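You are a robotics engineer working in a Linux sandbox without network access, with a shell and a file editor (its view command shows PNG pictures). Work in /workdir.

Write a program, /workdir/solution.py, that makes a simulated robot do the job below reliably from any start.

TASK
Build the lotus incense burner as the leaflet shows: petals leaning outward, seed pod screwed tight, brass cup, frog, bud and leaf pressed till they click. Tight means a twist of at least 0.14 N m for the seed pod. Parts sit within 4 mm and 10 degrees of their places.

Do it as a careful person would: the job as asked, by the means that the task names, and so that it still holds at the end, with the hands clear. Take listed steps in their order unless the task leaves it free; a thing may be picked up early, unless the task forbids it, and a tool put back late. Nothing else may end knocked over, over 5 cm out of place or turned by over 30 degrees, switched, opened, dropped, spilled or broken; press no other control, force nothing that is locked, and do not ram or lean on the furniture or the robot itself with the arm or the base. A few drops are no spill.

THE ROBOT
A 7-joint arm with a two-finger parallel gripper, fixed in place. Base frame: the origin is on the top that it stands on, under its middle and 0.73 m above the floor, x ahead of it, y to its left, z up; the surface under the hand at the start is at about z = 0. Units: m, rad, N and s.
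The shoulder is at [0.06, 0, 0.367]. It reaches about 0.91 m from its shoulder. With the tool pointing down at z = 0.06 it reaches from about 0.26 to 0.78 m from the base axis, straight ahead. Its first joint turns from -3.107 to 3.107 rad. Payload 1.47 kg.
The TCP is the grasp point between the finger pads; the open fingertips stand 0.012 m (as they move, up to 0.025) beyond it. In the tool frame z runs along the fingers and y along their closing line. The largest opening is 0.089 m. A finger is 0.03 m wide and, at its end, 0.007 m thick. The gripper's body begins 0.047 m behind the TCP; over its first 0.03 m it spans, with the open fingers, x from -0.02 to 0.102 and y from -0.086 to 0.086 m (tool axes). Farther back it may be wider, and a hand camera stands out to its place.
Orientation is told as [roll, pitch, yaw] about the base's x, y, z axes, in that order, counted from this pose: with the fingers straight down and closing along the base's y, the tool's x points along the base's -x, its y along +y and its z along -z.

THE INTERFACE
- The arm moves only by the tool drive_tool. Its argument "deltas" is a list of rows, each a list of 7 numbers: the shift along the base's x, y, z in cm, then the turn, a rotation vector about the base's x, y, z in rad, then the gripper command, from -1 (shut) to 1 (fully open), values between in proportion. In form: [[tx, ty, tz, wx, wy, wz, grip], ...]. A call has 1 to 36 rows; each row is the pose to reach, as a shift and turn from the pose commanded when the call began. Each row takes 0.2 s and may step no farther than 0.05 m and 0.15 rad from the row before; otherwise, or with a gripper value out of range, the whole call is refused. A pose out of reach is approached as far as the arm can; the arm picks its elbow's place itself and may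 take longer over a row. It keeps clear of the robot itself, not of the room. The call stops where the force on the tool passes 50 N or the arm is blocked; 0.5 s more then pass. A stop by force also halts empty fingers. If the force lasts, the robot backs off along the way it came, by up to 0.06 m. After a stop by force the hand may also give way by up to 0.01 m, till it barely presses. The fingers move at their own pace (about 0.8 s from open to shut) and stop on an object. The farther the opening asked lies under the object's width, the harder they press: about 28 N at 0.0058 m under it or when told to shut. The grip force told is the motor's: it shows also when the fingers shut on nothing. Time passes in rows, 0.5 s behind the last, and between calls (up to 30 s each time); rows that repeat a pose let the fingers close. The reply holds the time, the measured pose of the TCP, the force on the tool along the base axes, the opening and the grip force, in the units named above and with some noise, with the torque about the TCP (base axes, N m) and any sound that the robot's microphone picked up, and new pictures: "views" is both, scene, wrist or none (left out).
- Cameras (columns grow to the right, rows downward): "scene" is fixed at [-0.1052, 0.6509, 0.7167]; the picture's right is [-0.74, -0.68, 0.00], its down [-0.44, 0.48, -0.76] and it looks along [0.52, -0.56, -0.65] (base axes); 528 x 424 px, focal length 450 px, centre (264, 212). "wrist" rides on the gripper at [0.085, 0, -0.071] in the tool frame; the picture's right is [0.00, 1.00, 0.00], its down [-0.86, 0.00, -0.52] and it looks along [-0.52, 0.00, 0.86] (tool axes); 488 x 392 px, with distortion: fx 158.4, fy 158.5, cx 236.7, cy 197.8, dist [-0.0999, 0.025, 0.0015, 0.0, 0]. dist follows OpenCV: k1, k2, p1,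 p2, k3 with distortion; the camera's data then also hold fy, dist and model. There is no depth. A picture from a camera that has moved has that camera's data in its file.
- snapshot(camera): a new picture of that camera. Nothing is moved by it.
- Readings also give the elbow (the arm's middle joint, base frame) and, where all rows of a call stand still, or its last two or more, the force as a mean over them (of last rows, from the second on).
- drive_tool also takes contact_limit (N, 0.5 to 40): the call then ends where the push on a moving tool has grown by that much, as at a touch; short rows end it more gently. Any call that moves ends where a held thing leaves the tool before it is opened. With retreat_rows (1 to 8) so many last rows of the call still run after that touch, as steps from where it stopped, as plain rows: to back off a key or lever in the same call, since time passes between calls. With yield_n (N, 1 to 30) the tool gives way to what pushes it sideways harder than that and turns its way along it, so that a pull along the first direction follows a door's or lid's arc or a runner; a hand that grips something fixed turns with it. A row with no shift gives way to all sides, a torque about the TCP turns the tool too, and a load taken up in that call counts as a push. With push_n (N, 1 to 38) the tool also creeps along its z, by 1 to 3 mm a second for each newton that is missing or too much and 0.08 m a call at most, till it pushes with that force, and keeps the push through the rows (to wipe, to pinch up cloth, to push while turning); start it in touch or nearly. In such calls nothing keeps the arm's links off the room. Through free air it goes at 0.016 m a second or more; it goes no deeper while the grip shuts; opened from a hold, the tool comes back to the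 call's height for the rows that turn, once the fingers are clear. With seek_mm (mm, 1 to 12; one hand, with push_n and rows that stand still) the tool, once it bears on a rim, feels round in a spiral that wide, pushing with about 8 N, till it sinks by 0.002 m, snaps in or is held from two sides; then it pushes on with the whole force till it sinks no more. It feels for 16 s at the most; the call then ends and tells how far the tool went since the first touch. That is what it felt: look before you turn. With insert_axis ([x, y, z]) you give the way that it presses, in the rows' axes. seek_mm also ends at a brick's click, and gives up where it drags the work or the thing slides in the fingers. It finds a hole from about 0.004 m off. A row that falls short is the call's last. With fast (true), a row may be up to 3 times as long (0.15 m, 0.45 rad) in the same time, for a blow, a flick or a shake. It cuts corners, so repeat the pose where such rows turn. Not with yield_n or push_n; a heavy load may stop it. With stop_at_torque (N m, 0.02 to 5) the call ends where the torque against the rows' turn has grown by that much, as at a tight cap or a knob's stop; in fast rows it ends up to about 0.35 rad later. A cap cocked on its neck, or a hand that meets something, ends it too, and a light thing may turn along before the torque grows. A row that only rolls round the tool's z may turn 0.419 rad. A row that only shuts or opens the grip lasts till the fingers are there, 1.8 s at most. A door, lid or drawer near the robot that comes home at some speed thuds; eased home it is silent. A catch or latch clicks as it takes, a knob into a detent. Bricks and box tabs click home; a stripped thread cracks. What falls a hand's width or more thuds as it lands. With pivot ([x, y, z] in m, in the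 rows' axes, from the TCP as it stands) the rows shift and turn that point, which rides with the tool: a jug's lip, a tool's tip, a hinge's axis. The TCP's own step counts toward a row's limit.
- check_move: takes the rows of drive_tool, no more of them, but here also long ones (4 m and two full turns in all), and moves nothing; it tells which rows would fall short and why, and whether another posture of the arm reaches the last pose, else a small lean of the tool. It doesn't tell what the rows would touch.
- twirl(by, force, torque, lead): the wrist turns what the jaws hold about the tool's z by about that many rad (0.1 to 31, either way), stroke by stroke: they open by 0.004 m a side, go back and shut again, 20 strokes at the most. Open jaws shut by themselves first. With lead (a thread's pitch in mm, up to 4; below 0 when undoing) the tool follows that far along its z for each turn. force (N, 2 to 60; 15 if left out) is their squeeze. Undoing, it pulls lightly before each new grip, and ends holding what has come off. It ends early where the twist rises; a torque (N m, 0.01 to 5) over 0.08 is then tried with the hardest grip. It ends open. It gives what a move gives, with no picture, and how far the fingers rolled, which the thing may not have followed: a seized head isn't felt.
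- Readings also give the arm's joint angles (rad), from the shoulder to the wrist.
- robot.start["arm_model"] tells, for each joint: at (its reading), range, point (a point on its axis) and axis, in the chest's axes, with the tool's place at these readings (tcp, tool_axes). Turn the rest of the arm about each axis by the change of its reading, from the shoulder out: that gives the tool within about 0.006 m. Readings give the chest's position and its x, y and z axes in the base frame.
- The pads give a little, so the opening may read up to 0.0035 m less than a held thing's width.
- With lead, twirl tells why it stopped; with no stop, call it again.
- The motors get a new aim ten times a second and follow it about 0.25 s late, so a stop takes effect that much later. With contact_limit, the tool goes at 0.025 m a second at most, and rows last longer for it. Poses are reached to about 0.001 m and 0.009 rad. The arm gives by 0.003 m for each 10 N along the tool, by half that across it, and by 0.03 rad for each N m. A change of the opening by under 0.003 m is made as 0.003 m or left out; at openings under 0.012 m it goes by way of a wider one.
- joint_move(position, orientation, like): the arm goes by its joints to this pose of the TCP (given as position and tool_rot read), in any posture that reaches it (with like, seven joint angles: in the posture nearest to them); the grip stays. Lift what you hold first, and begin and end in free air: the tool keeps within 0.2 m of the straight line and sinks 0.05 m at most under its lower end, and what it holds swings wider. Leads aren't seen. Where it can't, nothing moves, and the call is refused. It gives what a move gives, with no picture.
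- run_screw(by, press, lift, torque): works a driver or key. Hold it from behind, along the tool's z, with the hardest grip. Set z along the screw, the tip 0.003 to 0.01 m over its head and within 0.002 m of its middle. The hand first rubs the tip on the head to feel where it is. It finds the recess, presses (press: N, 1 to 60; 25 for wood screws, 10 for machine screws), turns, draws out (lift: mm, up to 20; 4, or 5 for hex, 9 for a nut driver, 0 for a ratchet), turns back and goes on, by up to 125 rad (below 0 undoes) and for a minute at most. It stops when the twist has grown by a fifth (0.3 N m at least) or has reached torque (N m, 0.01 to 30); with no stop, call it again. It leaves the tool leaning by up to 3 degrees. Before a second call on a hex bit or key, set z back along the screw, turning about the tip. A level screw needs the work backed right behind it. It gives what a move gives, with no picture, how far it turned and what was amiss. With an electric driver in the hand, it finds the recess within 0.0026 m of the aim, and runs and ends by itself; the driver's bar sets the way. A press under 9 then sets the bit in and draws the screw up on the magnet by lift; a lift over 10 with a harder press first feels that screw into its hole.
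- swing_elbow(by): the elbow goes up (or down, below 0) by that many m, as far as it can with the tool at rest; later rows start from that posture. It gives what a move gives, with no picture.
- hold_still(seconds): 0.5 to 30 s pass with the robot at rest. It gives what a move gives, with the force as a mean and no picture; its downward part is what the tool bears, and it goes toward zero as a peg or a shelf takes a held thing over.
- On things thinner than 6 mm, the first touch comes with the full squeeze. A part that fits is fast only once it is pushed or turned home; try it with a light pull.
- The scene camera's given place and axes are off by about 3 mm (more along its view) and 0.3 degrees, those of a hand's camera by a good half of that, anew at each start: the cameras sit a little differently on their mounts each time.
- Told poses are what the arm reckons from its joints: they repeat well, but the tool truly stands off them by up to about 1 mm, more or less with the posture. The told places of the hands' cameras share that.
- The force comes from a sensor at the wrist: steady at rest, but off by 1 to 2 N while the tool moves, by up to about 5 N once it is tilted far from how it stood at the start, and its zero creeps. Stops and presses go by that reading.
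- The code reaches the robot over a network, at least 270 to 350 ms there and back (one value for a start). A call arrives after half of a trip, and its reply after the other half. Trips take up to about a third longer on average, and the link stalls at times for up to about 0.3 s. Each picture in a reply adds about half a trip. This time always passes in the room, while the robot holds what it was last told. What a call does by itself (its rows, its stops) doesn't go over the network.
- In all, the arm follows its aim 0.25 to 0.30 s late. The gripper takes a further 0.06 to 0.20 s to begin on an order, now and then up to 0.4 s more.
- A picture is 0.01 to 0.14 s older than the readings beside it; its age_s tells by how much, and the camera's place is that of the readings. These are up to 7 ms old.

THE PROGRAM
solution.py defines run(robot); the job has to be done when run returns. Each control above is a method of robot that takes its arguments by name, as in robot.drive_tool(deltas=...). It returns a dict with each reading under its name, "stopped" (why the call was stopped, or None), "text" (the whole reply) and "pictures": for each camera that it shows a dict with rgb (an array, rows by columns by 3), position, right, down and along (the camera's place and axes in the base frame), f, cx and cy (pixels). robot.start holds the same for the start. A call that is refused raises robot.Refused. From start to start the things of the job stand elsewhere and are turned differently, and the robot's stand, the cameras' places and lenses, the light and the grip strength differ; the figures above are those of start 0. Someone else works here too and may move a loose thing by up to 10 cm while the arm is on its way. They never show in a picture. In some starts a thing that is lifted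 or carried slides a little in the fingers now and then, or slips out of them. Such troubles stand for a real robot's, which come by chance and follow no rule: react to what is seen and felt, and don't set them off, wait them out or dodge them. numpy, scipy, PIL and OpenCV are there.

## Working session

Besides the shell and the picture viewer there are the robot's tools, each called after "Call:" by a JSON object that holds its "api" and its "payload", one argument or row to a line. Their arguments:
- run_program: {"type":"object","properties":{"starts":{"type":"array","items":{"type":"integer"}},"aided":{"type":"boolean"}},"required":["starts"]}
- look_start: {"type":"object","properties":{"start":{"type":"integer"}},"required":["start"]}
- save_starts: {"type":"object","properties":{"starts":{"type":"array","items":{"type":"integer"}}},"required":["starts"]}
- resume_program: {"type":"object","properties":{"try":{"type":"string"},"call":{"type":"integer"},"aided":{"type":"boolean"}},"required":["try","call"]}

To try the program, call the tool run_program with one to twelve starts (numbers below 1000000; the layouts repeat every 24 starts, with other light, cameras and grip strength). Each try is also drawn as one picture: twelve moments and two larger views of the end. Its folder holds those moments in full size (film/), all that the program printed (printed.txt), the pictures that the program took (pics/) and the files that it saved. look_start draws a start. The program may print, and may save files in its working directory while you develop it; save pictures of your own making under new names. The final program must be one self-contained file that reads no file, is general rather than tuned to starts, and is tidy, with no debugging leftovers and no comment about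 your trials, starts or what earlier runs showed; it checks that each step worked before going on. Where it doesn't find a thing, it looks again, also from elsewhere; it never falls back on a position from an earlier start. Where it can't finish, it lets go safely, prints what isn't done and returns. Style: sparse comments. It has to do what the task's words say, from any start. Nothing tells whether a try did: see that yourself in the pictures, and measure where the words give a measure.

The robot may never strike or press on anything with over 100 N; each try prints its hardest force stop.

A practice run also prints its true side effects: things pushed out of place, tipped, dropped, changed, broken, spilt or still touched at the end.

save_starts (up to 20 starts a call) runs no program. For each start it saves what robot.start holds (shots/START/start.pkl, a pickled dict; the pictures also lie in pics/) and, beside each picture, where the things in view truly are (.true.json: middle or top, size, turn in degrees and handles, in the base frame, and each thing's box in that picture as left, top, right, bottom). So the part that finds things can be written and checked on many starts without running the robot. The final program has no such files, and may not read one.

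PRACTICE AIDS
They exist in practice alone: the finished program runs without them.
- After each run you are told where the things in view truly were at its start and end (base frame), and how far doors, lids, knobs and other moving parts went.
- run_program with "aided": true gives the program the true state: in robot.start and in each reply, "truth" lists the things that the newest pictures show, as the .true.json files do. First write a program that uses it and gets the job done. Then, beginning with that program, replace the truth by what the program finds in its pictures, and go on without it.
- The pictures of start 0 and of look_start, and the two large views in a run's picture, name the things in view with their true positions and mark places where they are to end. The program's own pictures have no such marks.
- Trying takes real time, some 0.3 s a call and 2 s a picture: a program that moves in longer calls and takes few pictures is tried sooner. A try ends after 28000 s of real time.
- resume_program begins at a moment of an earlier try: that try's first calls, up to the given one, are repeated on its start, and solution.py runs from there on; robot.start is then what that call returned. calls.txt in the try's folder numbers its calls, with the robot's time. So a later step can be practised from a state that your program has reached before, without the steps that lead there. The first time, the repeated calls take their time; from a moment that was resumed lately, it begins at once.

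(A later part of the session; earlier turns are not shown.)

```bash
cd /workdir; ls; wc -l src/*.py
```

```text
dev
pics
runs
shots
solution.py
src
start0
view
   101 src/10_geom.py
   116 src/20_shapes.py
   110 src/25_parts.py
   305 src/30_view.py
    84 src/40_chain.py
   291 src/50_hand.py
   290 src/60_world.py
    63 src/65_clutter.py
   321 src/70_plan.py
   168 src/75_scout.py
   351 src/80_skills.py
   173 src/90_run.py
  2373 total
## context 10
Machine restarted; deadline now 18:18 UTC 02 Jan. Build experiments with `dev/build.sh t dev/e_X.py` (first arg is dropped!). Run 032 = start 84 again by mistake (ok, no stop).
84's 143 N: wrist hit the wall in a long joint_move that left the joint-linear path by 0.22 rad (planned room 38 mm).
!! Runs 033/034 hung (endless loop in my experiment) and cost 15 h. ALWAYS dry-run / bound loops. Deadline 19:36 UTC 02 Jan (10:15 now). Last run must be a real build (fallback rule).
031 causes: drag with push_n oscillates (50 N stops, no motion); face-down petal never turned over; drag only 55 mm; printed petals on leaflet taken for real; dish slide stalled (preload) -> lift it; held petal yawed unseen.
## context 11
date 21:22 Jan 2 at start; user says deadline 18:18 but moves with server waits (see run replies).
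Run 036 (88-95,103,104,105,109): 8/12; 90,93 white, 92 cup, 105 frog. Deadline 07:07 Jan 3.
```

```bash
cd /workdir; cat src/90_run.py
```

```text
# ---------------------------------------------------------------- the job

TWIST = 0.19
# Kind, seats in the dish, depth of the fit, greatest lean of the hand, what makes it fast.
STEPS = ((POD, [shift(0, 0, 41 * MM)], 14, 10, Worker.screw),
         (CUP, [shift(0, 0, 76.5 * MM)], 6.3, 25, Worker.press),
         (PINK_PETAL, PINK_SEATS, 13, 70, None),
         (WHITE_PETAL, WHITE_SEATS, 13, 70, None),
         (FROG, [shift(np.multiply((*PEG, 12), MM)) @ yawed(np.pi)], 8, 33, Worker.press),
         (BUD, [shift(np.multiply((*PINK_SOCKET, 10.5), MM))], 14.5, 45, Worker.press),
         (LEAF, [shift(np.multiply((*GREEN_SOCKET, 10.5), MM))], 14.5, 45, Worker.press),
         (CONE, [shift(0, 0, 88 * MM)], 7.5, 33, None))


def is_sunk(T, firmly):
    return T[2, 3] < (5 if firmly else 3) * MM


class Step:
    """One step of the leaflet; sites are the seats that are still empty, clicks those heard before it."""

    def __init__(self, dish, clicks, kind, seats, depth, lean, fasten):
        self.kind, self.clicks, self.lean, self.fasten = kind, clicks, lean * DEG, fasten
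        self.sites = [Site(dish, seat, depth * MM) for seat in seats]
        self.grips = [Grips(kind, *hold) for hold in kind.holds]
        self.patience, self.has_searched = 20 + 8 * len(seats), False
        self.loose = {POD: 7, CUP: 4.6, FROG: 4.5, BUD: 8, LEAF: 8}.get(kind, 3.5) * MM

    def is_in(self, T, firmly):
        """Whether a held part, at that pose against its site after a light or firm push, may be let go."""
        return T[2, 3] < (self.loose if firmly or self.kind is POD else 2.8 * MM)

    def site_at(self, T):
        """The empty site at which a part in that pose sits, or is ready to be made fast."""
        for site in self.sites:
            off = inv(site.T) @ T
            if (norm(off[:2, 3]) < 2.5 * MM and -3 * MM < off[2, 3] < self.loose + bool(self.fasten) * MM
                    and tilt_of(off) < (18 if self.fasten else 8) * DEG
                    and (self.kind.round or abs(heading(off[:3, 0])) < 9 * DEG)):
                return site
        return None


class Job(Worker):
    def choose(self, step):
        """The handiest part for the step."""
        world = self.world
        if len(world.loose(step.kind)) < (1 if step.has_searched else len(step.sites)):
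            try:
                self.scout.search_for(step.kind)
            except Setback:
                step.has_searched, step.patience = True, step.patience - 6
                raise

        def rank(part):
            is_in_way = norm((part.heart - world.dish.T[:3, 3]) * LEVEL) < 0.12
            return (not step.site_at(part.T), part.troubles - 2 * is_in_way, part.merit < 0.6, tilt_of(part.T) > 0.2,
                    -part.merit)
        return min(world.loose(step.kind), key=rank)

    def take(self, step):
        """Picks up a part and returns the plan for it, unless it has to be freed first or is at its site already."""
        part, other, self.disturbed = self.choose(step), self.disturbed, None
        if other is not part and other in self.world.loose():
            self.scout.inspect(other)
            return None
        part.troubles += 1
        views = self.scout.inspect(part)
        planner, site = Planner(self.scout.clutter, step, part, self.hand.q), step.site_at(part.T)
        if site and (part.troubles % 4 or step.kind is POD):
            if step.fasten and self.hand.clicks == step.clicks:
                step.fasten(self, planner, views)
            return self.tick(step, part, site)
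        plan = planner.plan()
        if plan is None or plan.cost > 9:
            if any(other.troubles < part.troubles for other in self.world.loose(step.kind)):
                return None
            drag = (plan is None or part.troubles % 4 == 0) and tilt_of(part.T) > 0.2 and planner.drag()
            if drag:
                self.tool = drag[0]
                return self.drag(part, views, *drag)
        if plan is None:
            raise Setback(f'no grip on the {part.kind.name}')
        self.tool = plan.take[0]
        self.pick(part, plan, views)
        is_as_planned = norm(np.cross(self.held.in_tool[:3, 1], (0, 1, 0))) < 0.1 or part.kind.spins
        return plan if is_as_planned and not self.is_loosely_held() else None

    def tick(self, step, part, site):
        part.site, part.left_at, part.T = site, None, site.T
        step.sites.remove(site)

    def advance(self, step):
        """Takes one part one move on toward the dish."""
        world, scout, self.tool = self.world, self.scout, None
        if self.held:
            self.see_held(scout.picture())
            held, planner = self.held, Planner(scout.clutter, step, self.held.part, self.hand.q)
            plan = planner.replan(held.grips, held.in_tool, held.failures > 1 or self.is_loosely_held())
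            if plan is None:
                return self.put_aside(step)
        else:
            plan = self.take(step)
            if plan is None:
                return
        part, site, self.tool = self.held.part, plan.site, plan.leave[0]
        self.bring(site, *plan.leave)
        if site.fixture is None:
            part.troubles -= 1
            return self.lay_down(self.steer(site.T))
        final = site.fixture is world.dish
        self.insert(site, step.is_in if final else is_sunk)
        part.T = part.T if final and step.fasten else site.T
        part.left_at, part.troubles = site, 0 if final else part.troubles - 1
        view = self.let_go((4.5 if final else 8) * MM)
        if not final:
            part.site = site
        elif not step.fasten:
            scout.see_fixture(site.fixture, [view], True)
            seen = scout.measure(part, site, [view], part)
            if seen.support > 0.45 and step.site_at(seen.T) is site:
                self.tick(step, part, site)

    def put_aside(self, step):
        """Sets the held part down on a free spot, whichever way up it is."""
        hand, held, scout = self.hand, self.held, self.scout
        space = scout.clutter.space(held.part)
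        spots = Planner(scout.clutter, step, held.part, hand.q).spots(3)
        T = (shift(spots)[..., None, :, :] @ yawed(np.arange(0, 360, 30) * DEG)).reshape(-1, 4, 4) @ frame(TOOL_DOWN, (0, 0, 0))
        T = shift((max(hand.load[:, 2].max(), fingertip(hand.width)) + 0.08) * UP) @ T
        q, cost = space.postures(T, hand.q)
        hand.travel(T[cost.argmin()], q[cost.argmin()], space)
        self.lay_down(shift(-0.08 * UP) @ hand.aim)

    def recover(self):
        """Gets the hand clear, and looks for a part that has slipped out."""
        hand, held = self.hand, self.held
        hand.aim = hand.at
        if self.has_slipped():
            place, self.held, hand.load = put(hand.at @ held.in_tool, held.part.kind.heart), None, np.zeros((0, 3))
            self.world.parts.remove(held.part)
            hand.move(shift(0.05 * UP) @ hand.aim @ shift(0, 0, -0.02), 0.04)
            return self.scout.search_for(held.part.kind, place)
        self.world.snags += [] if self.tool is None else [self.tool]
        if hand.at[2, 3] < 0.2:
            hand.move(hand.aim @ shift(0, 0, 0 if held else -0.03), 0.03)
            hand.move(shift(0.06 * UP) @ hand.aim, 0.03)

    def build(self):
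        self.scout.survey()
        for row in STEPS:
            step = Step(self.world.dish, self.hand.clicks, *row)
            while step.sites:
                step.patience -= 1
                if step.patience < 0:
                    if self.held:
                        with suppress(Setback):
                            self.put_aside(step)
                    raise Setback(f'the {step.kind.name} and the steps after it')
                try:
                    self.advance(step)
                except Setback as setback:
                    print(f'{step.kind.name}: {setback}')
                    with suppress(Setback):
                        self.recover()
        self.hand.move(shift(0.06 * UP) @ self.hand.aim)


def run(robot):
    try:
        Job(robot).build()
    except Setback as setback:
        print(f'Not done: {setback}.')
```

```bash
cd /workdir; cat src/80_skills.py
```

```text
# ---------------------------------------------------------------- handling

class Held:
    """A part in the fingers, with its pose as the camera and as the tool have it, and as it was first seen."""

    def __init__(self, part, grips, in_camera, in_tool):
        self.part, self.grips, self.in_camera, self.in_tool = part, grips, in_camera, in_tool
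        self.first = self.visible = self.planned = None
        self.failures, self.support = 0, 1.0


class Misfit:
    """Guesses at the error (x, y, z, yaw) in a held part's measured pose against a site, weighed by where it stalls."""

    def __init__(self, kind, site, eye, random):
        count, self.depth, self.random = 3000, site.depth, random
        ray = np.r_[unit(-put(inv(site.T), eye)), 0]
        self.errors = random.standard_t(5, (count, 4)) * (0.45 * MM, 0.45 * MM, 0.5 * MM, 0.035 * (not kind.spins))
        self.errors += random.standard_t(5, (count, 1)) * ray * (1.6 if kind in (BUD, LEAF, FROG) else 0.9) * MM
        self.weights, self.corner = np.ones(count), np.array([kind.holds[-1][1] / 2, 3 * MM])
        self.play = MM if kind in (BUD, LEAF) else 0

    def overlap(self, place):
        off = np.abs(place - self.errors)
        return (off[..., :2] + off[..., 3:] * self.corner).max(-1) - self.play

    def likeliest(self):
        """Where to aim the part, as a shift and turn from its seat."""
        places = self.errors[self.random.choice(len(self.errors), 100, p=self.weights / self.weights.sum())]
        places = np.vstack([np.zeros(4), places])
        chances = np.exp(-(np.maximum(self.overlap(places[:, None]), 0) / MM) ** 2) @ self.weights
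        x, y, _, yaw = places[chances.argmax()]
        return shift(x, y, 0) @ yawed(yaw)

    def stalled(self, off, foot):
        """Takes in a stall at that measured pose; a chamfer lets a near miss sink in a little."""
        overlap = self.overlap(np.r_[put(off, foot)[:2], 0, rotvec(off)[2] * self.errors[:, 3].any()])
        sunk = self.depth - off[2, 3] + self.errors[:, 2] - np.interp(overlap, (0.6 * MM, 1.6 * MM), (3 * MM, 0))
        self.weights *= (np.exp(-(sunk / (1.1 * MM)) ** 2) + 0.1) * np.interp(overlap, (0.4 * MM, 1.1 * MM), (0.15, 1))


class Worker:
    def __init__(self, robot):
        self.robot, self.hand = robot, Hand(robot)
        self.scout = Scout(self.hand)
        self.world, self.held, self.tool, self.disturbed = self.scout.world, None, None, None

    def confirm(self, part, hold, views, in_sight=True):
        """Checks in the last of the views that the part is still there; tells how far its hold has shifted."""
        before = part.T
        doubt = spread(before, 1.5 * MM, 1 * MM, *((0.01, 0.004) if part.is_slotted else (0.04, 0.06)))
        seen = self.world.refine(part.kind, before, doubt, views[-1:], (4, 3, 2), part)
        if seen.merit > 0.35 or seen.support > 0.45:
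            part.T = self.world.refine(part.kind, before, doubt, views, (3, 2, 1.5), part).T
        elif in_sight:
            raise Setback(f'the {part.kind.name} has moved')
        return shift(put(part.T, hold) - put(before, hold))

    def go(self, goal, speed, limit=5.0, **options):
        """A move on which nothing is to be touched."""
        reply = self.hand.move(goal, speed, contact_limit=limit, **options)
        self.check_grip()
        if gap(self.hand.at, goal)[0] > 3 * MM:
            raise Setback('the hand met something' if reply['stopped'] else 'the arm fell short')
        return reply

    def has_slipped(self):
        return self.held and self.hand.width < max(self.hand.opening + 1.5 * MM, 3.5 * MM)

    def is_loosely_held(self):
        return self.hand.width < self.held.grips.width - 5 * MM

    def check_grip(self):
        if self.has_slipped():
            raise Setback(f'the {self.held.part.kind.name} slipped out')

    def approach(self, part, hold, views, T, posture, opening):
        """Takes the hand to just before T, watching the part on the way; returns T as the part then lies."""
        hand, scout = self.hand, self.scout
        (raised, back), self.disturbed = lead_in(T), part
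        hand.travel(raised, posture, scout.clutter.space())
        if not hand.can_move(back, T):
            raise Setback('the grip is out of reach')
        hand.grip(opening)
        views.append(scout.picture())
        T = self.confirm(part, hold, views) @ T
        views.append(scout.picture(self.go(lead_in(T)[1], 0.025, views='wrist')))
        return self.confirm(part, hold, views) @ T

    def pick(self, part, plan, views):
        hand, scout, grips = self.hand, self.scout, plan.grips
        self.come_down(self.approach(part, grips.hold, views, *plan.take, grips.wide), grips)
        views.append(scout.picture())
        self.confirm(part, grips.hold, views, False)
        held, free = Held(part, grips, inv(views[-1].T) @ part.T, inv(hand.at) @ part.T), hand.force[2]
        hand.grip(max(grips.width - 12 * MM, 0))
        if abs(hand.width - grips.width + 0.7 * MM) > 3 * MM:
            width = hand.width
            self.let_go(grips.wide - width)
            raise Setback(f'the fingers closed to {width / MM:.0f} mm, not on the {part.kind.name}')
        self.held, hand.load = held, put(held.in_tool, thinned(part.kind.shape.hull, 12 * MM))
        self.draw_out(part, free)
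        part.left_at = self.disturbed = None
        self.see_held(scout.picture(hand.move(shift(0.04 * UP) @ hand.aim, 0.05, views='wrist')))

    def draw_out(self, part, free):
        """Lifts the part, a stem set upright first; if it binds and takes the rack along, it is put back and rocked."""
        hand, kind = self.hand, part.kind
        start, axis = hand.aim, part.T[:3, 2] if part.is_slotted else UP
        foot = put(part.T, kind.stem * (0.5 if kind.spins else -0.5) * UP)
        if kind in (BUD, LEAF) and tilt_of(part.T) < 0.25:
            start = about(foot, np.cross(part.T[:3, 2], UP)) @ start
        for attempt in range(6):
            rocked = about(foot, polar(2.4 * attempt, min(attempt, 1) * (0.05 if kind.spins else 0.02))) @ start
            if max(gap(hand.aim, rocked)) > 0.002:
                hand.move(rocked, 0.01, contact_limit=8)
            self.go(shift(0.022 * axis) @ hand.aim, 0.025, 15)
            if hand.force[2] > free - 1.5:
                return
            hand.move(rocked, 0.02, contact_limit=10)
        self.let_go(8 * MM)
        raise Setback(f'the {kind.name} sticks')

    def come_down(self, T, grips):
        """Goes to the grip; fingertips that have to get near the ground feel for it first."""
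        hand = self.hand
        corners = put(T, grips.taking.corners)
        floor = (corners[:, 2] - self.world.ground(corners)).min()
        self.go(shift(max(3.5 * MM - floor, 0) * UP) @ T, 0.02, 3)
        if floor < 2.5 * MM:
            stopped = hand.move(shift(-(floor + 4 * MM) * UP) @ T, 0.004, contact_limit=2)['stopped']
            growth = (fingertip(grips.width) - fingertip(hand.width)) * -T[2, 2]
            hand.move(shift((max(floor, 0.2 * MM) + growth) * UP) @ hand.at if stopped else T)

    def bear_down(self, free, force):
        """The shift that brings the downward push, which was none at that reading, nearer to the force."""
        borne = self.hand.reply.get('mean force', self.hand.force)[2] - free
        return shift(np.clip((borne - force) / 14, -0.5, 0.4) * MM * UP)

    def drag(self, part, views, T, posture, pull):
        """Draws a lying part along the top under the shut fingertips."""
        hand = self.hand
        T = self.approach(part, part.kind.heart, views, T, posture, 0)
        self.go(shift(6 * MM * UP) @ T, 0.02, 3)
        free, count = hand.force[2], int(norm(pull) / 0.012) + 1
        if hand.move(shift(-0.012 * UP) @ T, 0.005, contact_limit=3)['stopped']:
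            for _ in range(count + 12):
                rest = (T[:3, 3] + pull - hand.aim[:3, 3]) * LEVEL
                if norm(rest) > 3 * MM:
                    step = rest * min(0.012 / norm(rest), 1) * (hand.force[2] - free > 1.5)
                    hand.move(shift(step) @ self.bear_down(free, 7) @ hand.aim, 0.02, contact_limit=18)
            part.T = shift((hand.at - T)[:3, 3] * LEVEL) @ part.T
        hand.move(shift(0.015 * UP) @ hand.aim, 0.02)
        hand.move(lead_in(hand.aim)[0], 0.05)

    def see_held(self, view):
        """Measures the held part, which may have slid or swung between the pads."""
        self.check_grip()
        held, part, hand = self.held, self.held.part, self.hand
        T, axes, fresh = view.T @ held.in_camera, hand.at[:3, :3], held.first is None
        hold = put(T, held.grips.hold)

        def measure(guess, slide, turn, reaches):
            own = np.kron(np.eye(2), guess[:3, :3].T @ axes)
            own[:3] += np.cross(held.grips.hold, np.eye(3)).T @ own[3:]
            doubt = own @ np.diag(np.square(np.r_[np.multiply(slide, MM), turn])) @ own.T
            return self.world.refine(part.kind, guess, doubt, [view], reaches, part)

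        def worth(other):
            change = 12 * norm(put(other.T, held.grips.hold) - hold) + 0.2 * gap(other.T, T)[1] * (not part.kind.round)
            change += 0.3 * norm(other.T[:3, 2] - T[:3, 2]) * part.kind.round
            return other.support * min(other.visible / seen.visible, 1) - change

        if not fresh:
            seen = measure(T, (0.3, 0.2, 0.4), (0.008, 0.025, 0.008), (3, 2, 1.5))
        elif part.kind.spins:
            seen = measure(T, (0.4, 1.5, 0.4), (0.04, 0.025, 0.04), (5, 3, 2, 1.5))
        else:
            skew = 0.015 if abs(T[2, 1]) < 0.1 else 0.05
            seen = measure(T, (1, 1.5, 1), (skew, 0.06, skew), (5, 3, 2, 1.5))
        clear = seen.visible > (8 if fresh else 0.4 * held.visible)
        if clear and seen.support < 0.7:
            slides = np.vstack([np.outer((0, -7, -3.5, 3.5), UP), lattice((-4, 4), [0], (-3, 4)) @ axes.T]) * MM
            guesses = [shift(slide) @ about(hold, swing * axes[:, 1]) @ T for slide in slides for swing in (0, -0.3, 0.3)]
            tries = [measure(guess, (1.5, 1.5 if fresh else 0.4, 1.5), (0.05 if fresh else 0.02, 0.12, 0.05 if fresh else 0.02), (5, 4, 3, 2))
                     for guess in guesses]
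            if not fresh:
                tries.append(measure(view.T @ held.first, (0.3, 0.2, 0.4), (0.008, 0.025, 0.008), (3, 2, 1.5)))
            elif not part.kind.spins:
                square = np.cross(T[:3, 1], axes[:, 1]) * (T[:3, 1] @ axes[:, 1])
                tries += [measure(shift(drop * UP) @ about(hold, square) @ T, (2, 1.5, 2), (0.08, 0.1, 0.08), (5, 4, 3, 2))
                          for drop in (-3 * MM, 0, 3 * MM)]
            best = max(tries, key=worth)
            if worth(best) > worth(seen) + 0.13 and best.support > 0.55:
                seen = best
        trusted, held.support = clear and seen.support > 0.45, seen.support
        part.T = seen.T if trusted else T
        held.in_tool = inv(hand.at) @ part.T
        hand.load = put(held.in_tool, thinned(part.kind.shape.hull, 12 * MM))
        if trusted and (fresh or drift(part.kind.shape, T, part.T, view) > 0.7):
            held.in_camera = inv(view.T) @ part.T
            held.first, held.visible = (held.in_camera, seen.visible) if fresh else (held.first, held.visible)

    def observe(self, site, reply=None, wide=False):
        """Measures held part and fixture in one picture; returns the part's pose against its seat."""
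        held, view = self.held, self.scout.picture(reply)
        self.see_held(view)
        if site.fixture and self.scout.see_fixture(site.fixture, [view], wide) < 0.35 and wide:
            self.scout.find_again(site.fixture)
            raise Setback('the dish or rack is not where it was')
        off = norm(put(held.in_tool, [(0, 0, 0), held.grips.hold]) - held.planned, axis=1)
        if site.fixture and ((off > (9 * MM + 0.1 * norm(held.grips.hold), 5 * MM)).any() or self.is_loosely_held()):
            raise Setback(f'the {held.part.kind.name} slid in the fingers')
        return inv(site.T) @ held.part.T

    def steer(self, goal):
        """The tool pose that takes the held part to the goal; a round part keeps its spin."""
        part = self.held.part
        if part.kind.round:
            goal = goal @ yawed(rotvec(inv(goal) @ part.T)[2])
        return goal @ inv(part.T) @ self.hand.aim

    def bring(self, site, tool, posture):
        """Carries the held part to just over the site."""
        hand, held = self.hand, self.held
        held.planned = put(inv(tool) @ site.T, [(0, 0, 0), held.grips.hold])
        hand.travel(shift(0.08 * UP) @ tool, posture, self.scout.clutter.space(held.part))
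        self.observe(site, wide=True)
        if not hand.can_move(self.steer(site.T)):
            raise Setback('the place is out of reach')
        for height, speed in ((0.022, 0.025), (0.004, 0.02))[:2 if site.fixture else 1]:
            self.observe(site, self.go(self.steer(shift((site.depth + height) * UP) @ site.T), speed, views='wrist'))

    def push(self, site, far, force, stir=False):
        """Pushes the held part toward its seat up to that force, perhaps stirring it; returns its pose there."""
        hand = self.hand
        goal = shift(-(far + 0.45 * MM * force) * site.T[:3, 2]) @ hand.aim
        path = hand.line(goal, 0.002 if stir else 0.005)
        if stir:
            path = [shift(polar(1.2 * k, 0.7 * MM)) @ about(site.T[:3, 3], 0.025 * np.sin(0.75 * k) * UP) @ T
                    for k, T in enumerate(path)]
        return self.observe(site, hand.drive(path + [goal], contact_limit=force, views='wrist'))

    def insert(self, site, is_in):
        """Lowers the held part into the opening, learning from each stall where that may be."""
        hand, kind, axis = self.hand, self.held.part.kind, site.T[:3, 2]
        misfit = Misfit(kind, site, put(hand.at, CAMERA[:3, 3]), self.world.random)
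        foot, pushes = (0 * UP, ((5, 0.3 * MM), (9, 1.5 * MM))) if kind.spins else (-TAB * UP, ((5, 0.3 * MM),))

        def is_centred():
            return norm(put(off, foot)[:2]) < 3.5 * MM

        top = site.depth
        for attempt in range(12):
            if attempt > 3 and self.held.support < 0.6 and not kind.spins:
                break
            hand.move(self.steer(site.T @ shift((site.depth + 2.5 * MM) * UP) @ misfit.likeliest()), 0.02)
            off = self.push(site, site.depth + 3 * MM, 3)
            misfit.stalled(off, foot)
            top = np.clip(off[2, 3], top, site.depth + 1.5 * MM)
            for force, entered in pushes:
                while 1.5 * MM < off[2, 3] < top - entered and is_centred():
                    height = off[2, 3]
                    off = self.push(site, min(height + 1 * MM, 0.05 / force), force, force > 5)
                    if off[2, 3] > height - 0.7 * MM:
                        break
                if is_centred() and is_in(off, force == pushes[-1][0]):
                    return
            lift = shift(max(site.depth + 3 * MM - off[2, 3], 2 * MM) * axis)
            self.observe(site, hand.move(lift @ hand.aim, 0.02, contact_limit=12, views='wrist'))
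        self.held.failures += 2 if self.held.support < 0.6 else 1
        raise Setback(f'the {kind.name} does not go in')

    def reach_down(self, planner, views, point, opening, lean):
        """Takes the fingertips to just before a point of the planner's part; returns the tool pose there."""
        reach = planner.reach_down(put(planner.part.T, point), opening, lean, [-8 * MM * UP])
        if reach is None:
            raise Setback(f'no way down to the {planner.kind.name}')
        self.tool = reach[0]
        return self.approach(planner.part, point, views, *reach[:2], opening)

    def screw(self, planner, views):
        """Turns the pod tight on its stud, and by it sets the dish out a little if it stands too near to work on."""
        hand = self.hand
        T = self.reach_down(planner, views, 24 * MM * UP, planner.grips.wide, 0)
        self.go(shift((self.world.dish.T - T)[:3, 3] * LEVEL) @ T, 0.02, 3)
        try:
            for _ in range(5):
                reply = hand.call(self.robot.twirl, by=9, force=20, torque=TWIST, lead=2)
                hand.aim, hand.opening = hand.at, hand.width
                if 'torque asked for' in reply['text']:
                    break
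            tight, room = self.is_tight(planner.grips.width), planner.elbow_room()
            if tight and norm(room) > 6 * MM:
                start = hand.at
                hand.move(shift(5 * MM * UP) @ hand.aim, 0.01)
                hand.move(shift(room) @ hand.aim, 0.02, contact_limit=12)
                hand.move(shift(-7 * MM * UP) @ hand.aim, 0.004, contact_limit=5)
                self.world.dish.T = shift((hand.at - start)[:3, 3] * LEVEL) @ self.world.dish.T
        finally:
            self.let_go(9 * MM)
        self.scout.find_again(self.world.dish)
        if not tight:
            raise Setback('the seed pod does not come tight')

    def is_tight(self, width):
        """Turns the pod on in small steps till the twist is plain, bearing down so that the dish stays put."""
        hand, twists = self.hand, [0.0]
        free = hand.force[2]
        hand.grip(width - 12 * MM)
        for _ in range(24):
            twists.append(hand.drive([self.bear_down(free, 9) @ hand.aim @ yawed(0.012)] * 4)['torque'][2])
            if min(twists[-2:]) > 1.2 * TWIST:
                return True
        return False

    def press(self, planner, views):
        """Presses a part with the shut fingertips till it clicks."""
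        hand, part = self.hand, planner.part
        points = part.kind.shape.points
        top = points[norm(points * LEVEL, axis=1) < 0.01, 2].max() * UP
        T = self.reach_down(planner, views, top, 0, 30 * (part.kind is not CUP))
        self.go(shift((5 * MM + 0.015 * np.sin(np.pi - tilt_of(T))) * UP) @ T, 0.02, 3)
        hand.move(shift(-0.01 * UP) @ T, 0.005, contact_limit=3)
        leaning = part.T[:3, :3] @ top * LEVEL
        if norm(leaning) > 3 * MM:
            hand.move(shift(-leaning - 1 * MM * UP) @ hand.aim, 0.008, contact_limit=10)
        for force in (14, 26, 40):
            if hand.clicks == planner.step.clicks:
                hand.move(shift(-(8 + 0.4 * force) * MM * UP) @ hand.aim, 0.005, contact_limit=force)
        hand.move(shift(0.015 * UP) @ hand.aim, 0.02)
        hand.move(lead_in(hand.aim)[0], 0.05)
        if hand.clicks == planner.step.clicks:
            raise Setback(f'the {part.kind.name} does not click')

    def let_go(self, spare):
        """Opens the fingers and draws back; returns the view from there."""
        hand = self.hand
        self.held, hand.load = None, np.zeros((0, 3))
        hand.grip(min(max(hand.opening, hand.width + spare), WIDEST))
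        hand.move(hand.aim @ shift(0, 0, -0.03), 0.025)
        return self.scout.picture(hand.move(shift(0.04 * UP) @ hand.aim @ shift(0, 0, -0.02), views='wrist'))

    def lay_down(self, goal):
        hand, held = self.hand, self.held
        hand.move(shift(6 * MM * UP) @ goal, 0.02, contact_limit=3)
        hand.move(shift(-4 * MM * UP) @ goal, 0.005, contact_limit=2.5)
        held.part.T, self.disturbed = hand.at @ held.in_tool, held.part
        self.let_go(8 * MM)
```

```bash
cd /workdir; cat src/60_world.py src/65_clutter.py
```

```text
# ---------------------------------------------------------------- what stands where

class Fixture:
    """The dish or a rack; edges is the shape by which it is located."""

    def __init__(self, shape, edges, T):
        self.shape, self.edges, self.T = shape, edges, T


class Site:
    """A part's seat in a fixture, at a depth below the opening."""

    def __init__(self, fixture, seat, depth):
        self.fixture, self.seat, self.depth = fixture, seat, depth

    @property
    def T(self):
        return self.fixture.T @ self.seat if self.fixture else self.seat


class Part:
    def __init__(self, kind, T, merit, support, visible=0.0):
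        self.kind, self.T, self.merit, self.support, self.visible = kind, T, merit, support, visible
        self.site, self.left_at, self.troubles, self.is_slotted = None, None, 0, False

    @property
    def heart(self):
        return put(self.T, self.kind.heart)


class World:
    def __init__(self, chain, lens):
        self.chain, self.lens = chain, lens
        self.random = np.random.default_rng(1)
        self.racks, self.parts, self.snags, self.haunts = [], [], [], []
        self.dish = self.leaflet = self.wall = None

    def peaks(self, views, paint, size, heights, centre, span, step, known=()):
        """Places where a patch of that paint may be, the likeliest first."""
        side = np.arange(-span, span + step / 2, step)
        points = lattice(side, side, heights) + centre * LEVEL
        score, free = np.zeros(len(points)), self.in_reach(points)
        score[free] = votes(views, paint, points[free], size, known)
        score = score.reshape(len(side), len(side), -1)
        best = score.max(-1)
        top = (best == ndimage.maximum_filter(best, max(int(0.6 * size / step), 3))) & (best > 0.04)
        places = points.reshape(score.shape + (3,))[(*np.nonzero(top), score.argmax(-1)[top])]
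        return places[np.argsort(-best[top])]

    def ground(self, points):
        height = np.zeros(points.shape[:-1])
        for rack in self.racks:
            local = np.abs(put(inv(rack.T), points))
            height[(local[..., 0] < 0.1065) & (local[..., 1] < 0.1115)] = RACK_TOP
        if self.dish is not None:
            local = put(inv(self.dish.T), points)[..., :2] / MM
            radius = norm(local, axis=-1)
            height = np.where(radius < 120, np.interp(radius, (58, 100, 114), (10, 11, 15)) * MM, height)
            for at, radius, z in (((0, 0), 57, 27), ((0, 0), 35, 41), (GREEN_SOCKET, 10, 25), (PINK_SOCKET, 10, 25)):
                height[norm(local - at, axis=-1) < radius] = z * MM
        return height

    def find_patch(self, views, paint, place, border):
        """The level pose near the place at which the border has that paint just inside it but not outside."""
        inner, outer = (border + by * unit(border * LEVEL) for by in (-0.012, 0.012))

        def merit(poses, _):
            return sum(sign * v.read(v.paint(paint, 1.5), v.pixels(put(poses, points))).mean(1)
                       for v in views for sign, points in ((1, inner), (-1, outer)))

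        T = shift((place + self.random.normal(0, 0.035, (600, 3))) * LEVEL) @ yawed(np.arange(600.0))
        return climb(merit, T, (0, 0, 0), [(s * MM * LEVEL, s * 0.01 * UP) for s in (12, 8, 5, 3, 2, 1)],
                     self.random, 6)[0]

    def find_dish(self, views, centre, span):
        best = None
        covers = self.covers(seated=False)
        for place in self.peaks(views, GLAZE, 0.2, [0.012], centre, span, 0.015)[:4]:
            near = nearest_views(views, place, 3)
            if not near:
                continue
            T = self.find_patch(near, GLAZE, place, polar(np.arange(0, 6.28, 0.2), 0.119, 0.013))
            turned = T @ yawed(np.arange(0, 360, 1.0) * DEG)
            score = sum(v.read(v.paint(paint, 1.5), v.pixels(put(turned, [(*np.multiply(at, MM), 0.023)])))[:, 0]
                        for v in near for paint, at in ((GREEN, GREEN_SOCKET), (PINK, PINK_SOCKET)))
            T = turned[ndimage.gaussian_filter1d(score, 3, mode='wrap').argmax()]
            T, _, support = fit(HUB, T, spread(T, 4 * MM, 0.3 * MM, 0.002, 0.04), near, (4, 3, 2, 2),
                                covers + self.seated_at(T), slack=2 * MM)
            if support > 0.35 and score.max() > 0.4 and (best is None or support > best[0]):
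                best = support, T

    def calibrate(self, views):
        """Finds the camera's true seat on the hand, together with the dish."""
        centre = self.dish.T[:3, 3]
        views = [v for v in nearest_views(views, centre, 12) if unit(v.T[:3, 3] - centre)[2] > 0.6]
        for slack, reaches in ((2 * MM, (5, 4, 3, 2)), (0.25 * MM, (4, 3, 2, 2, 1.5, 1.5))):
            self.dish.T = fit(HUB, self.dish.T, spread(self.dish.T, 4 * MM, 0.3 * MM, 0.002, 0.03), views, reaches,
                              slack=slack, calibrate=slack < MM)[0]

    def find_racks(self, views):
        found = []
        for place in self.peaks(views, WOOD, 0.2, [RACK_TOP], self.dish.T[:3, 3], 0.45, 0.015)[:3]:
            near = nearest_views(views, place, 4)
            if not near or any(norm(place - rack.T[:3, 3]) < 0.15 for rack in found):
                continue
            rough, options = self.find_patch(near, WOOD, place, PINK_RACK.meshes[0][-2]), []
            for shape, slots in ((PINK_RACK, PINK_SLOTS), (WHITE_RACK, WHITE_SLOTS)):
                for T in rough @ yawed(np.arange(4) * np.pi / 2):
                    T, _, support = fit(shape, T, spread(T, 0.01, 0.3 * MM, 0.002, 0.1), near, (6, 4, 2))
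                    middles = put(T, slots[:, :3, 3])
                    dark = np.mean([np.clip(-v.read(v.tones(), v.pixels(middles))[:, 2], 0, 1) for v in near])
                    options.append((support + 0.3 * dark, support, Fixture(shape, shape, T)))
            _, support, rack = max(options, key=lambda option: option[0])
            if support > 0.35 and np.divide(*likeness(rack.shape, rack.T[None], near, 0))[0] > 0.3:
                found.append(rack)
        return found

    def move_fixture(self, fixture, T):
        fixture.T = T
        for part in self.parts:
            if part.site:
                part.T = part.site.T

    def find_line(self, views, inner, outer, poses, turn):
        """The pose at which the inner points are most clearly brighter than the outer ones."""
        def merit(poses, stage):
            score = 0
            for view in views:
                level = view.kept('level', lambda: np.log(cv2.blur(view.rgb.mean(-1), (3, 3)) + 10))
                a, b = view.pixels(put(poses, inner)), view.pixels(put(poses, outer))
                step = np.clip(view.read(level, a) - view.read(level, b), -0.3, 0.45)
                plain = view.read(view.paint(TOP), b) + 0.3
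                score += (step * plain * ~view.read(view.hand_mask(), a) * ~view.read(view.hand_mask(), b)).mean(1)
            return score
        steps = [(s * MM * LEVEL, s * turn * UP) for s in (12, 10, 8, 6, 4, 3, 2, 1)]
        return climb(merit, poses, (0, 0, 0), steps, self.random, 10)[0]

    def find_leaflet(self, views):
        """The leaflet's board, which faces the dish, and the wall behind it."""
        self.lens.board = None
        count, across, up = 4000, np.linspace(-0.2, 0.2, 15), np.linspace(0.01, 0.13, 5)
        away = heading(self.dish.T[:3, 3] - self.chain.foot) + self.random.uniform(-1.3, 1.3, count)
        places = self.random.uniform((0.13, -0.12, 0), (0.36, 0.12, 0), (count, 3))
        poses = shift(self.dish.T[:3, 3]) @ yawed(away) @ pose(at=places)
        sides = lattice([0], (-1, 1), up)
        board = pitched(28.5 * DEG)
        inner = put(board, np.vstack([lattice([0], across, [0.007]), sides * (1, 0.203, 1)]))
        outer = np.vstack([lattice([-0.012], across, [0]), put(board, sides * (1, 0.222, 1))])
        T = self.find_line(views, inner, outer, poses, 0.005)
        self.leaflet = fit(LEAFLET, T, spread(T, 0.01, 0.5 * MM, 0.003, 0.04), nearest_views(views, T[:3, 3], 6),
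                           (6, 4, 3, 2))[0]
        self.lens.board = self.leaflet @ pitched(28.5 * DEG)
        along = np.r_[-0.5:-0.24:0.03, 0.26:0.5:0.03]
        poses = self.leaflet @ shift(self.random.uniform((0.15, 0, 0), (0.26, 0, 0), (300, 3)))
        poses = poses @ yawed(self.random.uniform(-0.08, 0.08, 300))
        self.wall = self.find_line(views, lattice([0], along, [0.012]), lattice([-0.01], along, [0]), poses, 0.002)

    def slots(self, kind):
        """The slots or holes of the racks that take that kind of part."""
        sites = []
        for rack in self.racks:
            petal, seats, hole = RACK_PLACES[rack.shape]
            if kind is petal:
                sites += [Site(rack, seat @ yawed(turn), TAB) for seat in seats for turn in (0, np.pi)]
            elif kind in (BUD, LEAF):
                sites.append(Site(rack, shift(np.multiply((*hole, 3), MM)), kind.stem))
        return sites

    def slot_of(self, petal):
        gaps = ((site, *gap(site.T, petal.T)) for site in self.slots(petal.kind) if not petal.kind.spins)
        return next((site for site, far, turn in gaps if far < 5 * MM and turn < 0.3), None)

    def seated_at(self, dish):
        return [(p.kind.shape, dish @ p.site.seat) for p in self.parts if self.is_built_in(p)]

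    def is_built_in(self, part):
        return part.site is not None and part.site.fixture is self.dish

    def loose(self, kind=None):
        return [part for part in self.parts if kind in (None, part.kind) and not self.is_built_in(part)]

    def covers(self, but=None, seated=True):
        return [(p.kind.shape, p.T) for p in self.parts if p is not but and (seated or not self.is_built_in(p))]

    def search(self, kind, place, views, wide=4 * MM, guess=None, but=None):
        """The part of that kind about that place that fits the views best, at rest or in any pose."""
        shape, count, random = kind.shape, 500, self.random
        hull = thinned(shape.hull, 6 * MM)
        scale = shape.size * views[0].focal[0] / norm(place - views[0].T[:3, 3])

        def merit(poses, stage):
            lowest = put(poses, hull)[..., 2].min(1)
            blur = round(0.06 * scale + 0.5) if stage < 0.4 else 0.7
            return likeness(shape, poses, views, blur, self.ground)[0] + 8 * np.minimum(lowest + 1.5 * MM, 0)

        def alike(A, B):
            points = [(0, 0, 0), 2 * shape.centre] if kind.round else hull
            return norm(put(A, points) - put(B, points), axis=1).mean() < 0.12 * shape.size

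        def best(poses, free, most, handicap):
            steps = [(s * (0.3 * MM + 0.015 * shape.size) * (1 if free else LEVEL), s * 0.04 * (1 if free else UP))
                     for s in (5, 5, 4, 3, 3, 2, 2, 1.5, 1)[::1 if free else 2]]
            tried = []
            for T in climb(merit, poses, kind.heart, steps, random, 24 if free else 6):
                if len(tried) < most and not any(alike(T, other) for other in tried):
                    tried.append(T)
                    doubt = spread(T, 3 * MM, *((3 * MM, 0.15) if free else (0.4 * MM, 0.025)), 0.15)
                    found.append(self.refine(kind, T, doubt, views, (3, 3, 2, 1.5), but))
                    found[-1].merit -= handicap

        found, turns = [], yawed(random.uniform(0, 2 * np.pi, count))
        places = place + random.normal(0, wide, (count, 3))
        for rank, T in enumerate(kind.rests(self.ground(place[None])[0])):
            if abs(put(T, kind.heart)[2] - place[2]) < 0.02 + 3 * wide:
                best(shift(places[:150] * LEVEL) @ turns[:150] @ T, False, 1 if kind.round else 2, 0.04 * min(rank, kind.spins))
        tilts = pose(random.normal(0, (0.3, 1.0, 0), (count, 3)) + (0, 0.5 * kind.lies.max(), 0))
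        best(shift(places) @ turns @ tilts @ shift(-kind.heart), True, 4, 0.1 if kind.spins else 0.02)
        if guess is not None:
            found.append(self.refine(kind, guess, spread(guess, 3 * MM, 1 * MM, 0.05, 0.15), views, (3, 3, 2, 1.5), but))
        return max(found, key=lambda part: part.merit + (0 if guess is None else 0.04 * part.T[:3, 2] @ guess[:3, 2]))

    def refine(self, kind, T, doubt, views, reaches, but=None):
        def ground(points):
            height = self.ground(points)
            for other in self.parts:
                if self.is_built_in(other) and (other.kind, kind) in ((POD, CUP), (CUP, CONE)):
                    top = other.T[2, 3] + other.kind.shape.hull[:, 2].max()
                    height[norm((points - other.T[:3, 3]) * LEVEL, axis=-1) < 0.012] = top
            return height

        shape, covers = kind.shape, self.covers(but)
        T, visible, support = fit(shape, T, doubt, views, reaches, covers, ground)
        score, total = likeness(shape, T[None], views, 0, ground)
        merit = support + np.clip(score[0] / total[0], -0.5, 1) - np.mean([halo(shape, T, v, covers) for v in views])
        points = put(T, shape.hull)
        buried = np.mean(points[:, 2] < self.ground(points) - 3 * MM) * (tilt_of(T) > 0.35 or not kind.stem)
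        return Part(kind, T, merit / 2 + 40 * min(points[:, 2].min() + 2 * MM, 0) - 0.5 * buried, support, visible)

    def in_reach(self, points):
        free = norm(points - self.chain.foot, axis=-1) < 0.82
        free &= (np.abs(points[..., :2] - (0, 0.04)) > (0.14, 0.175)).any(-1)
        if self.wall is not None:
            x, y, z = put(inv(self.leaflet), points).T
            free &= (put(inv(self.wall), points)[..., 0] < 0) & ~((x > 0.55 * z) & (np.abs(y) < 0.21))
        return free

    def outside(self, points, to_wall=False):
        """How far the points lie outside the part of the top with the things of the job, or from there to the wall."""
        corners = np.vstack([put(fixture.T, fixture.shape.hull) for fixture in [self.dish, *self.racks]] + self.haunts)
        if to_wall:
            corners = np.vstack([corners, put(self.wall, put(inv(self.wall), corners) * (0, 1, 1))])
        planes = ConvexHull(corners[:, :2]).equations
        return (points[..., :2] @ planes[:, :2].T + planes[:, 2]).max(-1)

    def discover(self, kind, views, wanted, centre=None, span=0.62):
        """Adds parts of that kind that the views show, till there are enough good ones."""
        size = 2 * norm(np.ptp(kind.shape.meshes[0].reshape(-1, 3), axis=0)) / 3
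        heights = [0.008, 0.02, 0.034, 0.048] + [0.075, 0.09, 0.105] * (kind in (BUD, LEAF))
        centre, tried, doubtful, good = self.dish.T[:3, 3] if centre is None else centre, [], [], []
        for _ in range(3):
            known, before = self.covers() + [(HUB, self.dish.T)], len(good)
            places = self.peaks(views, kind.shape.paints[0], size, heights, centre, span, max(size / 6, 4 * MM), known)
            for place in places[:wanted + 6]:
                near = nearest_views(views, place, 3)
                if not near or any(norm(place - other) < 0.008 for other in tried):
                    continue
                tried.append(place)
                part = self.search(kind, place, near, 0.12 * size + 2 * MM)
                least = 0.35 if self.outside(part.heart) < 0.11 else 0.72 if kind is CUP else 0.5
                if part.merit > max(least, 0.6) and self.is_new(part):
                    good.append(part)
                    self.parts.append(part)
                    self.haunts.append(part.heart)
                elif part.merit > least:
                    doubtful.append(part)
                if len(good) == wanted:
                    return good
            if len(good) == before:
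                break
        for part in sorted(doubtful, key=lambda part: -part.merit):
            if len(good) < wanted and self.is_new(part):
                good.append(part)
                self.parts.append(part)
        return good

    def is_new(self, part):
        return all(norm(part.heart - other.heart) > 0.014 for other in self.parts)


def square(side):
    return np.ones((side, side), 'u1')


class Clutter:
    """Room that the pictures have not shown to be empty, as a grid of cells over the top."""
    STEP = 8 * MM

    def __init__(self, world):
        self.world = world
        side, heights = np.arange(-0.72, 0.72, self.STEP), np.arange(0.006, 0.165, self.STEP)
        cells = lattice(side, side, heights) + world.dish.T[:3, 3] * LEVEL
        self.shape, self.cells = (len(side), len(side), len(heights)), cells.astype('f4')
        self.beyond = world.outside(cells[::len(heights)]).reshape(len(side), -1) > 0.01
        self.unknown = np.flatnonzero(world.in_reach(cells))
        self.votes = np.zeros(len(self.unknown), int)
        self.points = np.zeros((0, 3))

    def clear_pixels(self, view):
        world = self.world
        clear = view.paint(TOP, 0.7) > 0.45
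        for fixture in [world.dish, *world.racks]:
            clear |= (drawn(view, [(fixture.shape, fixture.T)]) > 0) & (view.paint(fixture.shape.paints[0], 0.7) > 0.3)
        known = world.covers() + [(HUB, world.dish.T), (LEAFLET, world.leaflet), (PLATE, np.eye(4))]
        known = cv2.dilate(drawn(view, known), square(5)) > 0
        clear = cv2.morphologyEx((clear | known).astype('u1'), cv2.MORPH_OPEN, square(3))
        # Slim grey things differ from the top only by being bluer than what is beside them.
        blue = np.maximum(cv2.GaussianBlur(view.tones()[..., 1] - view.tones()[..., 0], (0, 0), 0.8), 0)
        known |= cv2.dilate(drawn(view, [(DISH, world.dish.T)]), square(7)) > 0
        slim = (cv2.morphologyEx(blue, cv2.MORPH_TOPHAT, square(25)) > 0.05) & ~known & ~view.hand_mask()
        return cv2.morphologyEx(clear, cv2.MORPH_CLOSE, square(7)) > slim

    def carve(self, views):
        """One clear view empties a cell among the things of the job; beyond them the views vote."""
        for view in views:
            cells, eye = self.cells[self.unknown], view.T[:3, 3]
            at, behind = view.pixels(cells), cover_masks(view, self.world.covers(), eye - UP, 9) + 0.07
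            seen = view.shows(cells, at, 0) & (norm(cells - eye, axis=1) < view.read(behind, at))
            furniture = cv2.morphologyEx((view.paint(TEAK, 0.7) > 0.4).astype('u1'), cv2.MORPH_OPEN, square(19))
            clear = view.read(self.clear_pixels(view), at) | (view.read(furniture, at) > 0) & (cells[:, 2] > 0.04)
            weight = np.where(self.beyond.ravel()[self.unknown // self.shape[2]], 3, 20)
            votes = np.minimum(self.votes + seen * np.where(clear, -weight, 1), 8)
            self.unknown, self.votes = self.unknown[votes > -5], votes[votes > -5]
            view.cache.clear()
        solid = np.zeros(self.shape, bool)
        solid.flat[self.unknown[self.votes >= 0]] = True
        labels = ndimage.label(solid, np.ones((3, 3, 3)))[0]
        standing = np.intersect1d(labels[..., :4], np.flatnonzero(np.bincount(labels.ravel()) > 5))
        solid &= np.isin(labels, standing)
        solid[self.beyond & solid[..., 3:6].all(-1), :15] = True
        self.points = self.cells[(solid & ~ndimage.binary_erosion(solid)).ravel()].astype(float)

    def space(self, but=None):
        """Everything that stands about but that part."""
        world = self.world
        board = put(world.lens.board, lattice([-0.002], np.arange(-0.21, 0.211, 0.007), np.arange(0, 0.302, 0.007)))
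        base = put(world.leaflet, lattice(np.arange(0, 0.19, 0.01), (-0.2, 0.2), [0.01]))
        wall = put(world.wall, lattice([0], np.arange(-0.9, 0.9, 0.02), np.arange(0, 0.9, 0.02)))
        things = world.covers(but) + [(fixture.shape, fixture.T) for fixture in [world.dish, *world.racks]]
        return Space(world.chain, [put(T, shape.points) for shape, T in things], [self.points, board, base, wall],
                     world.ground, world.snags)
```

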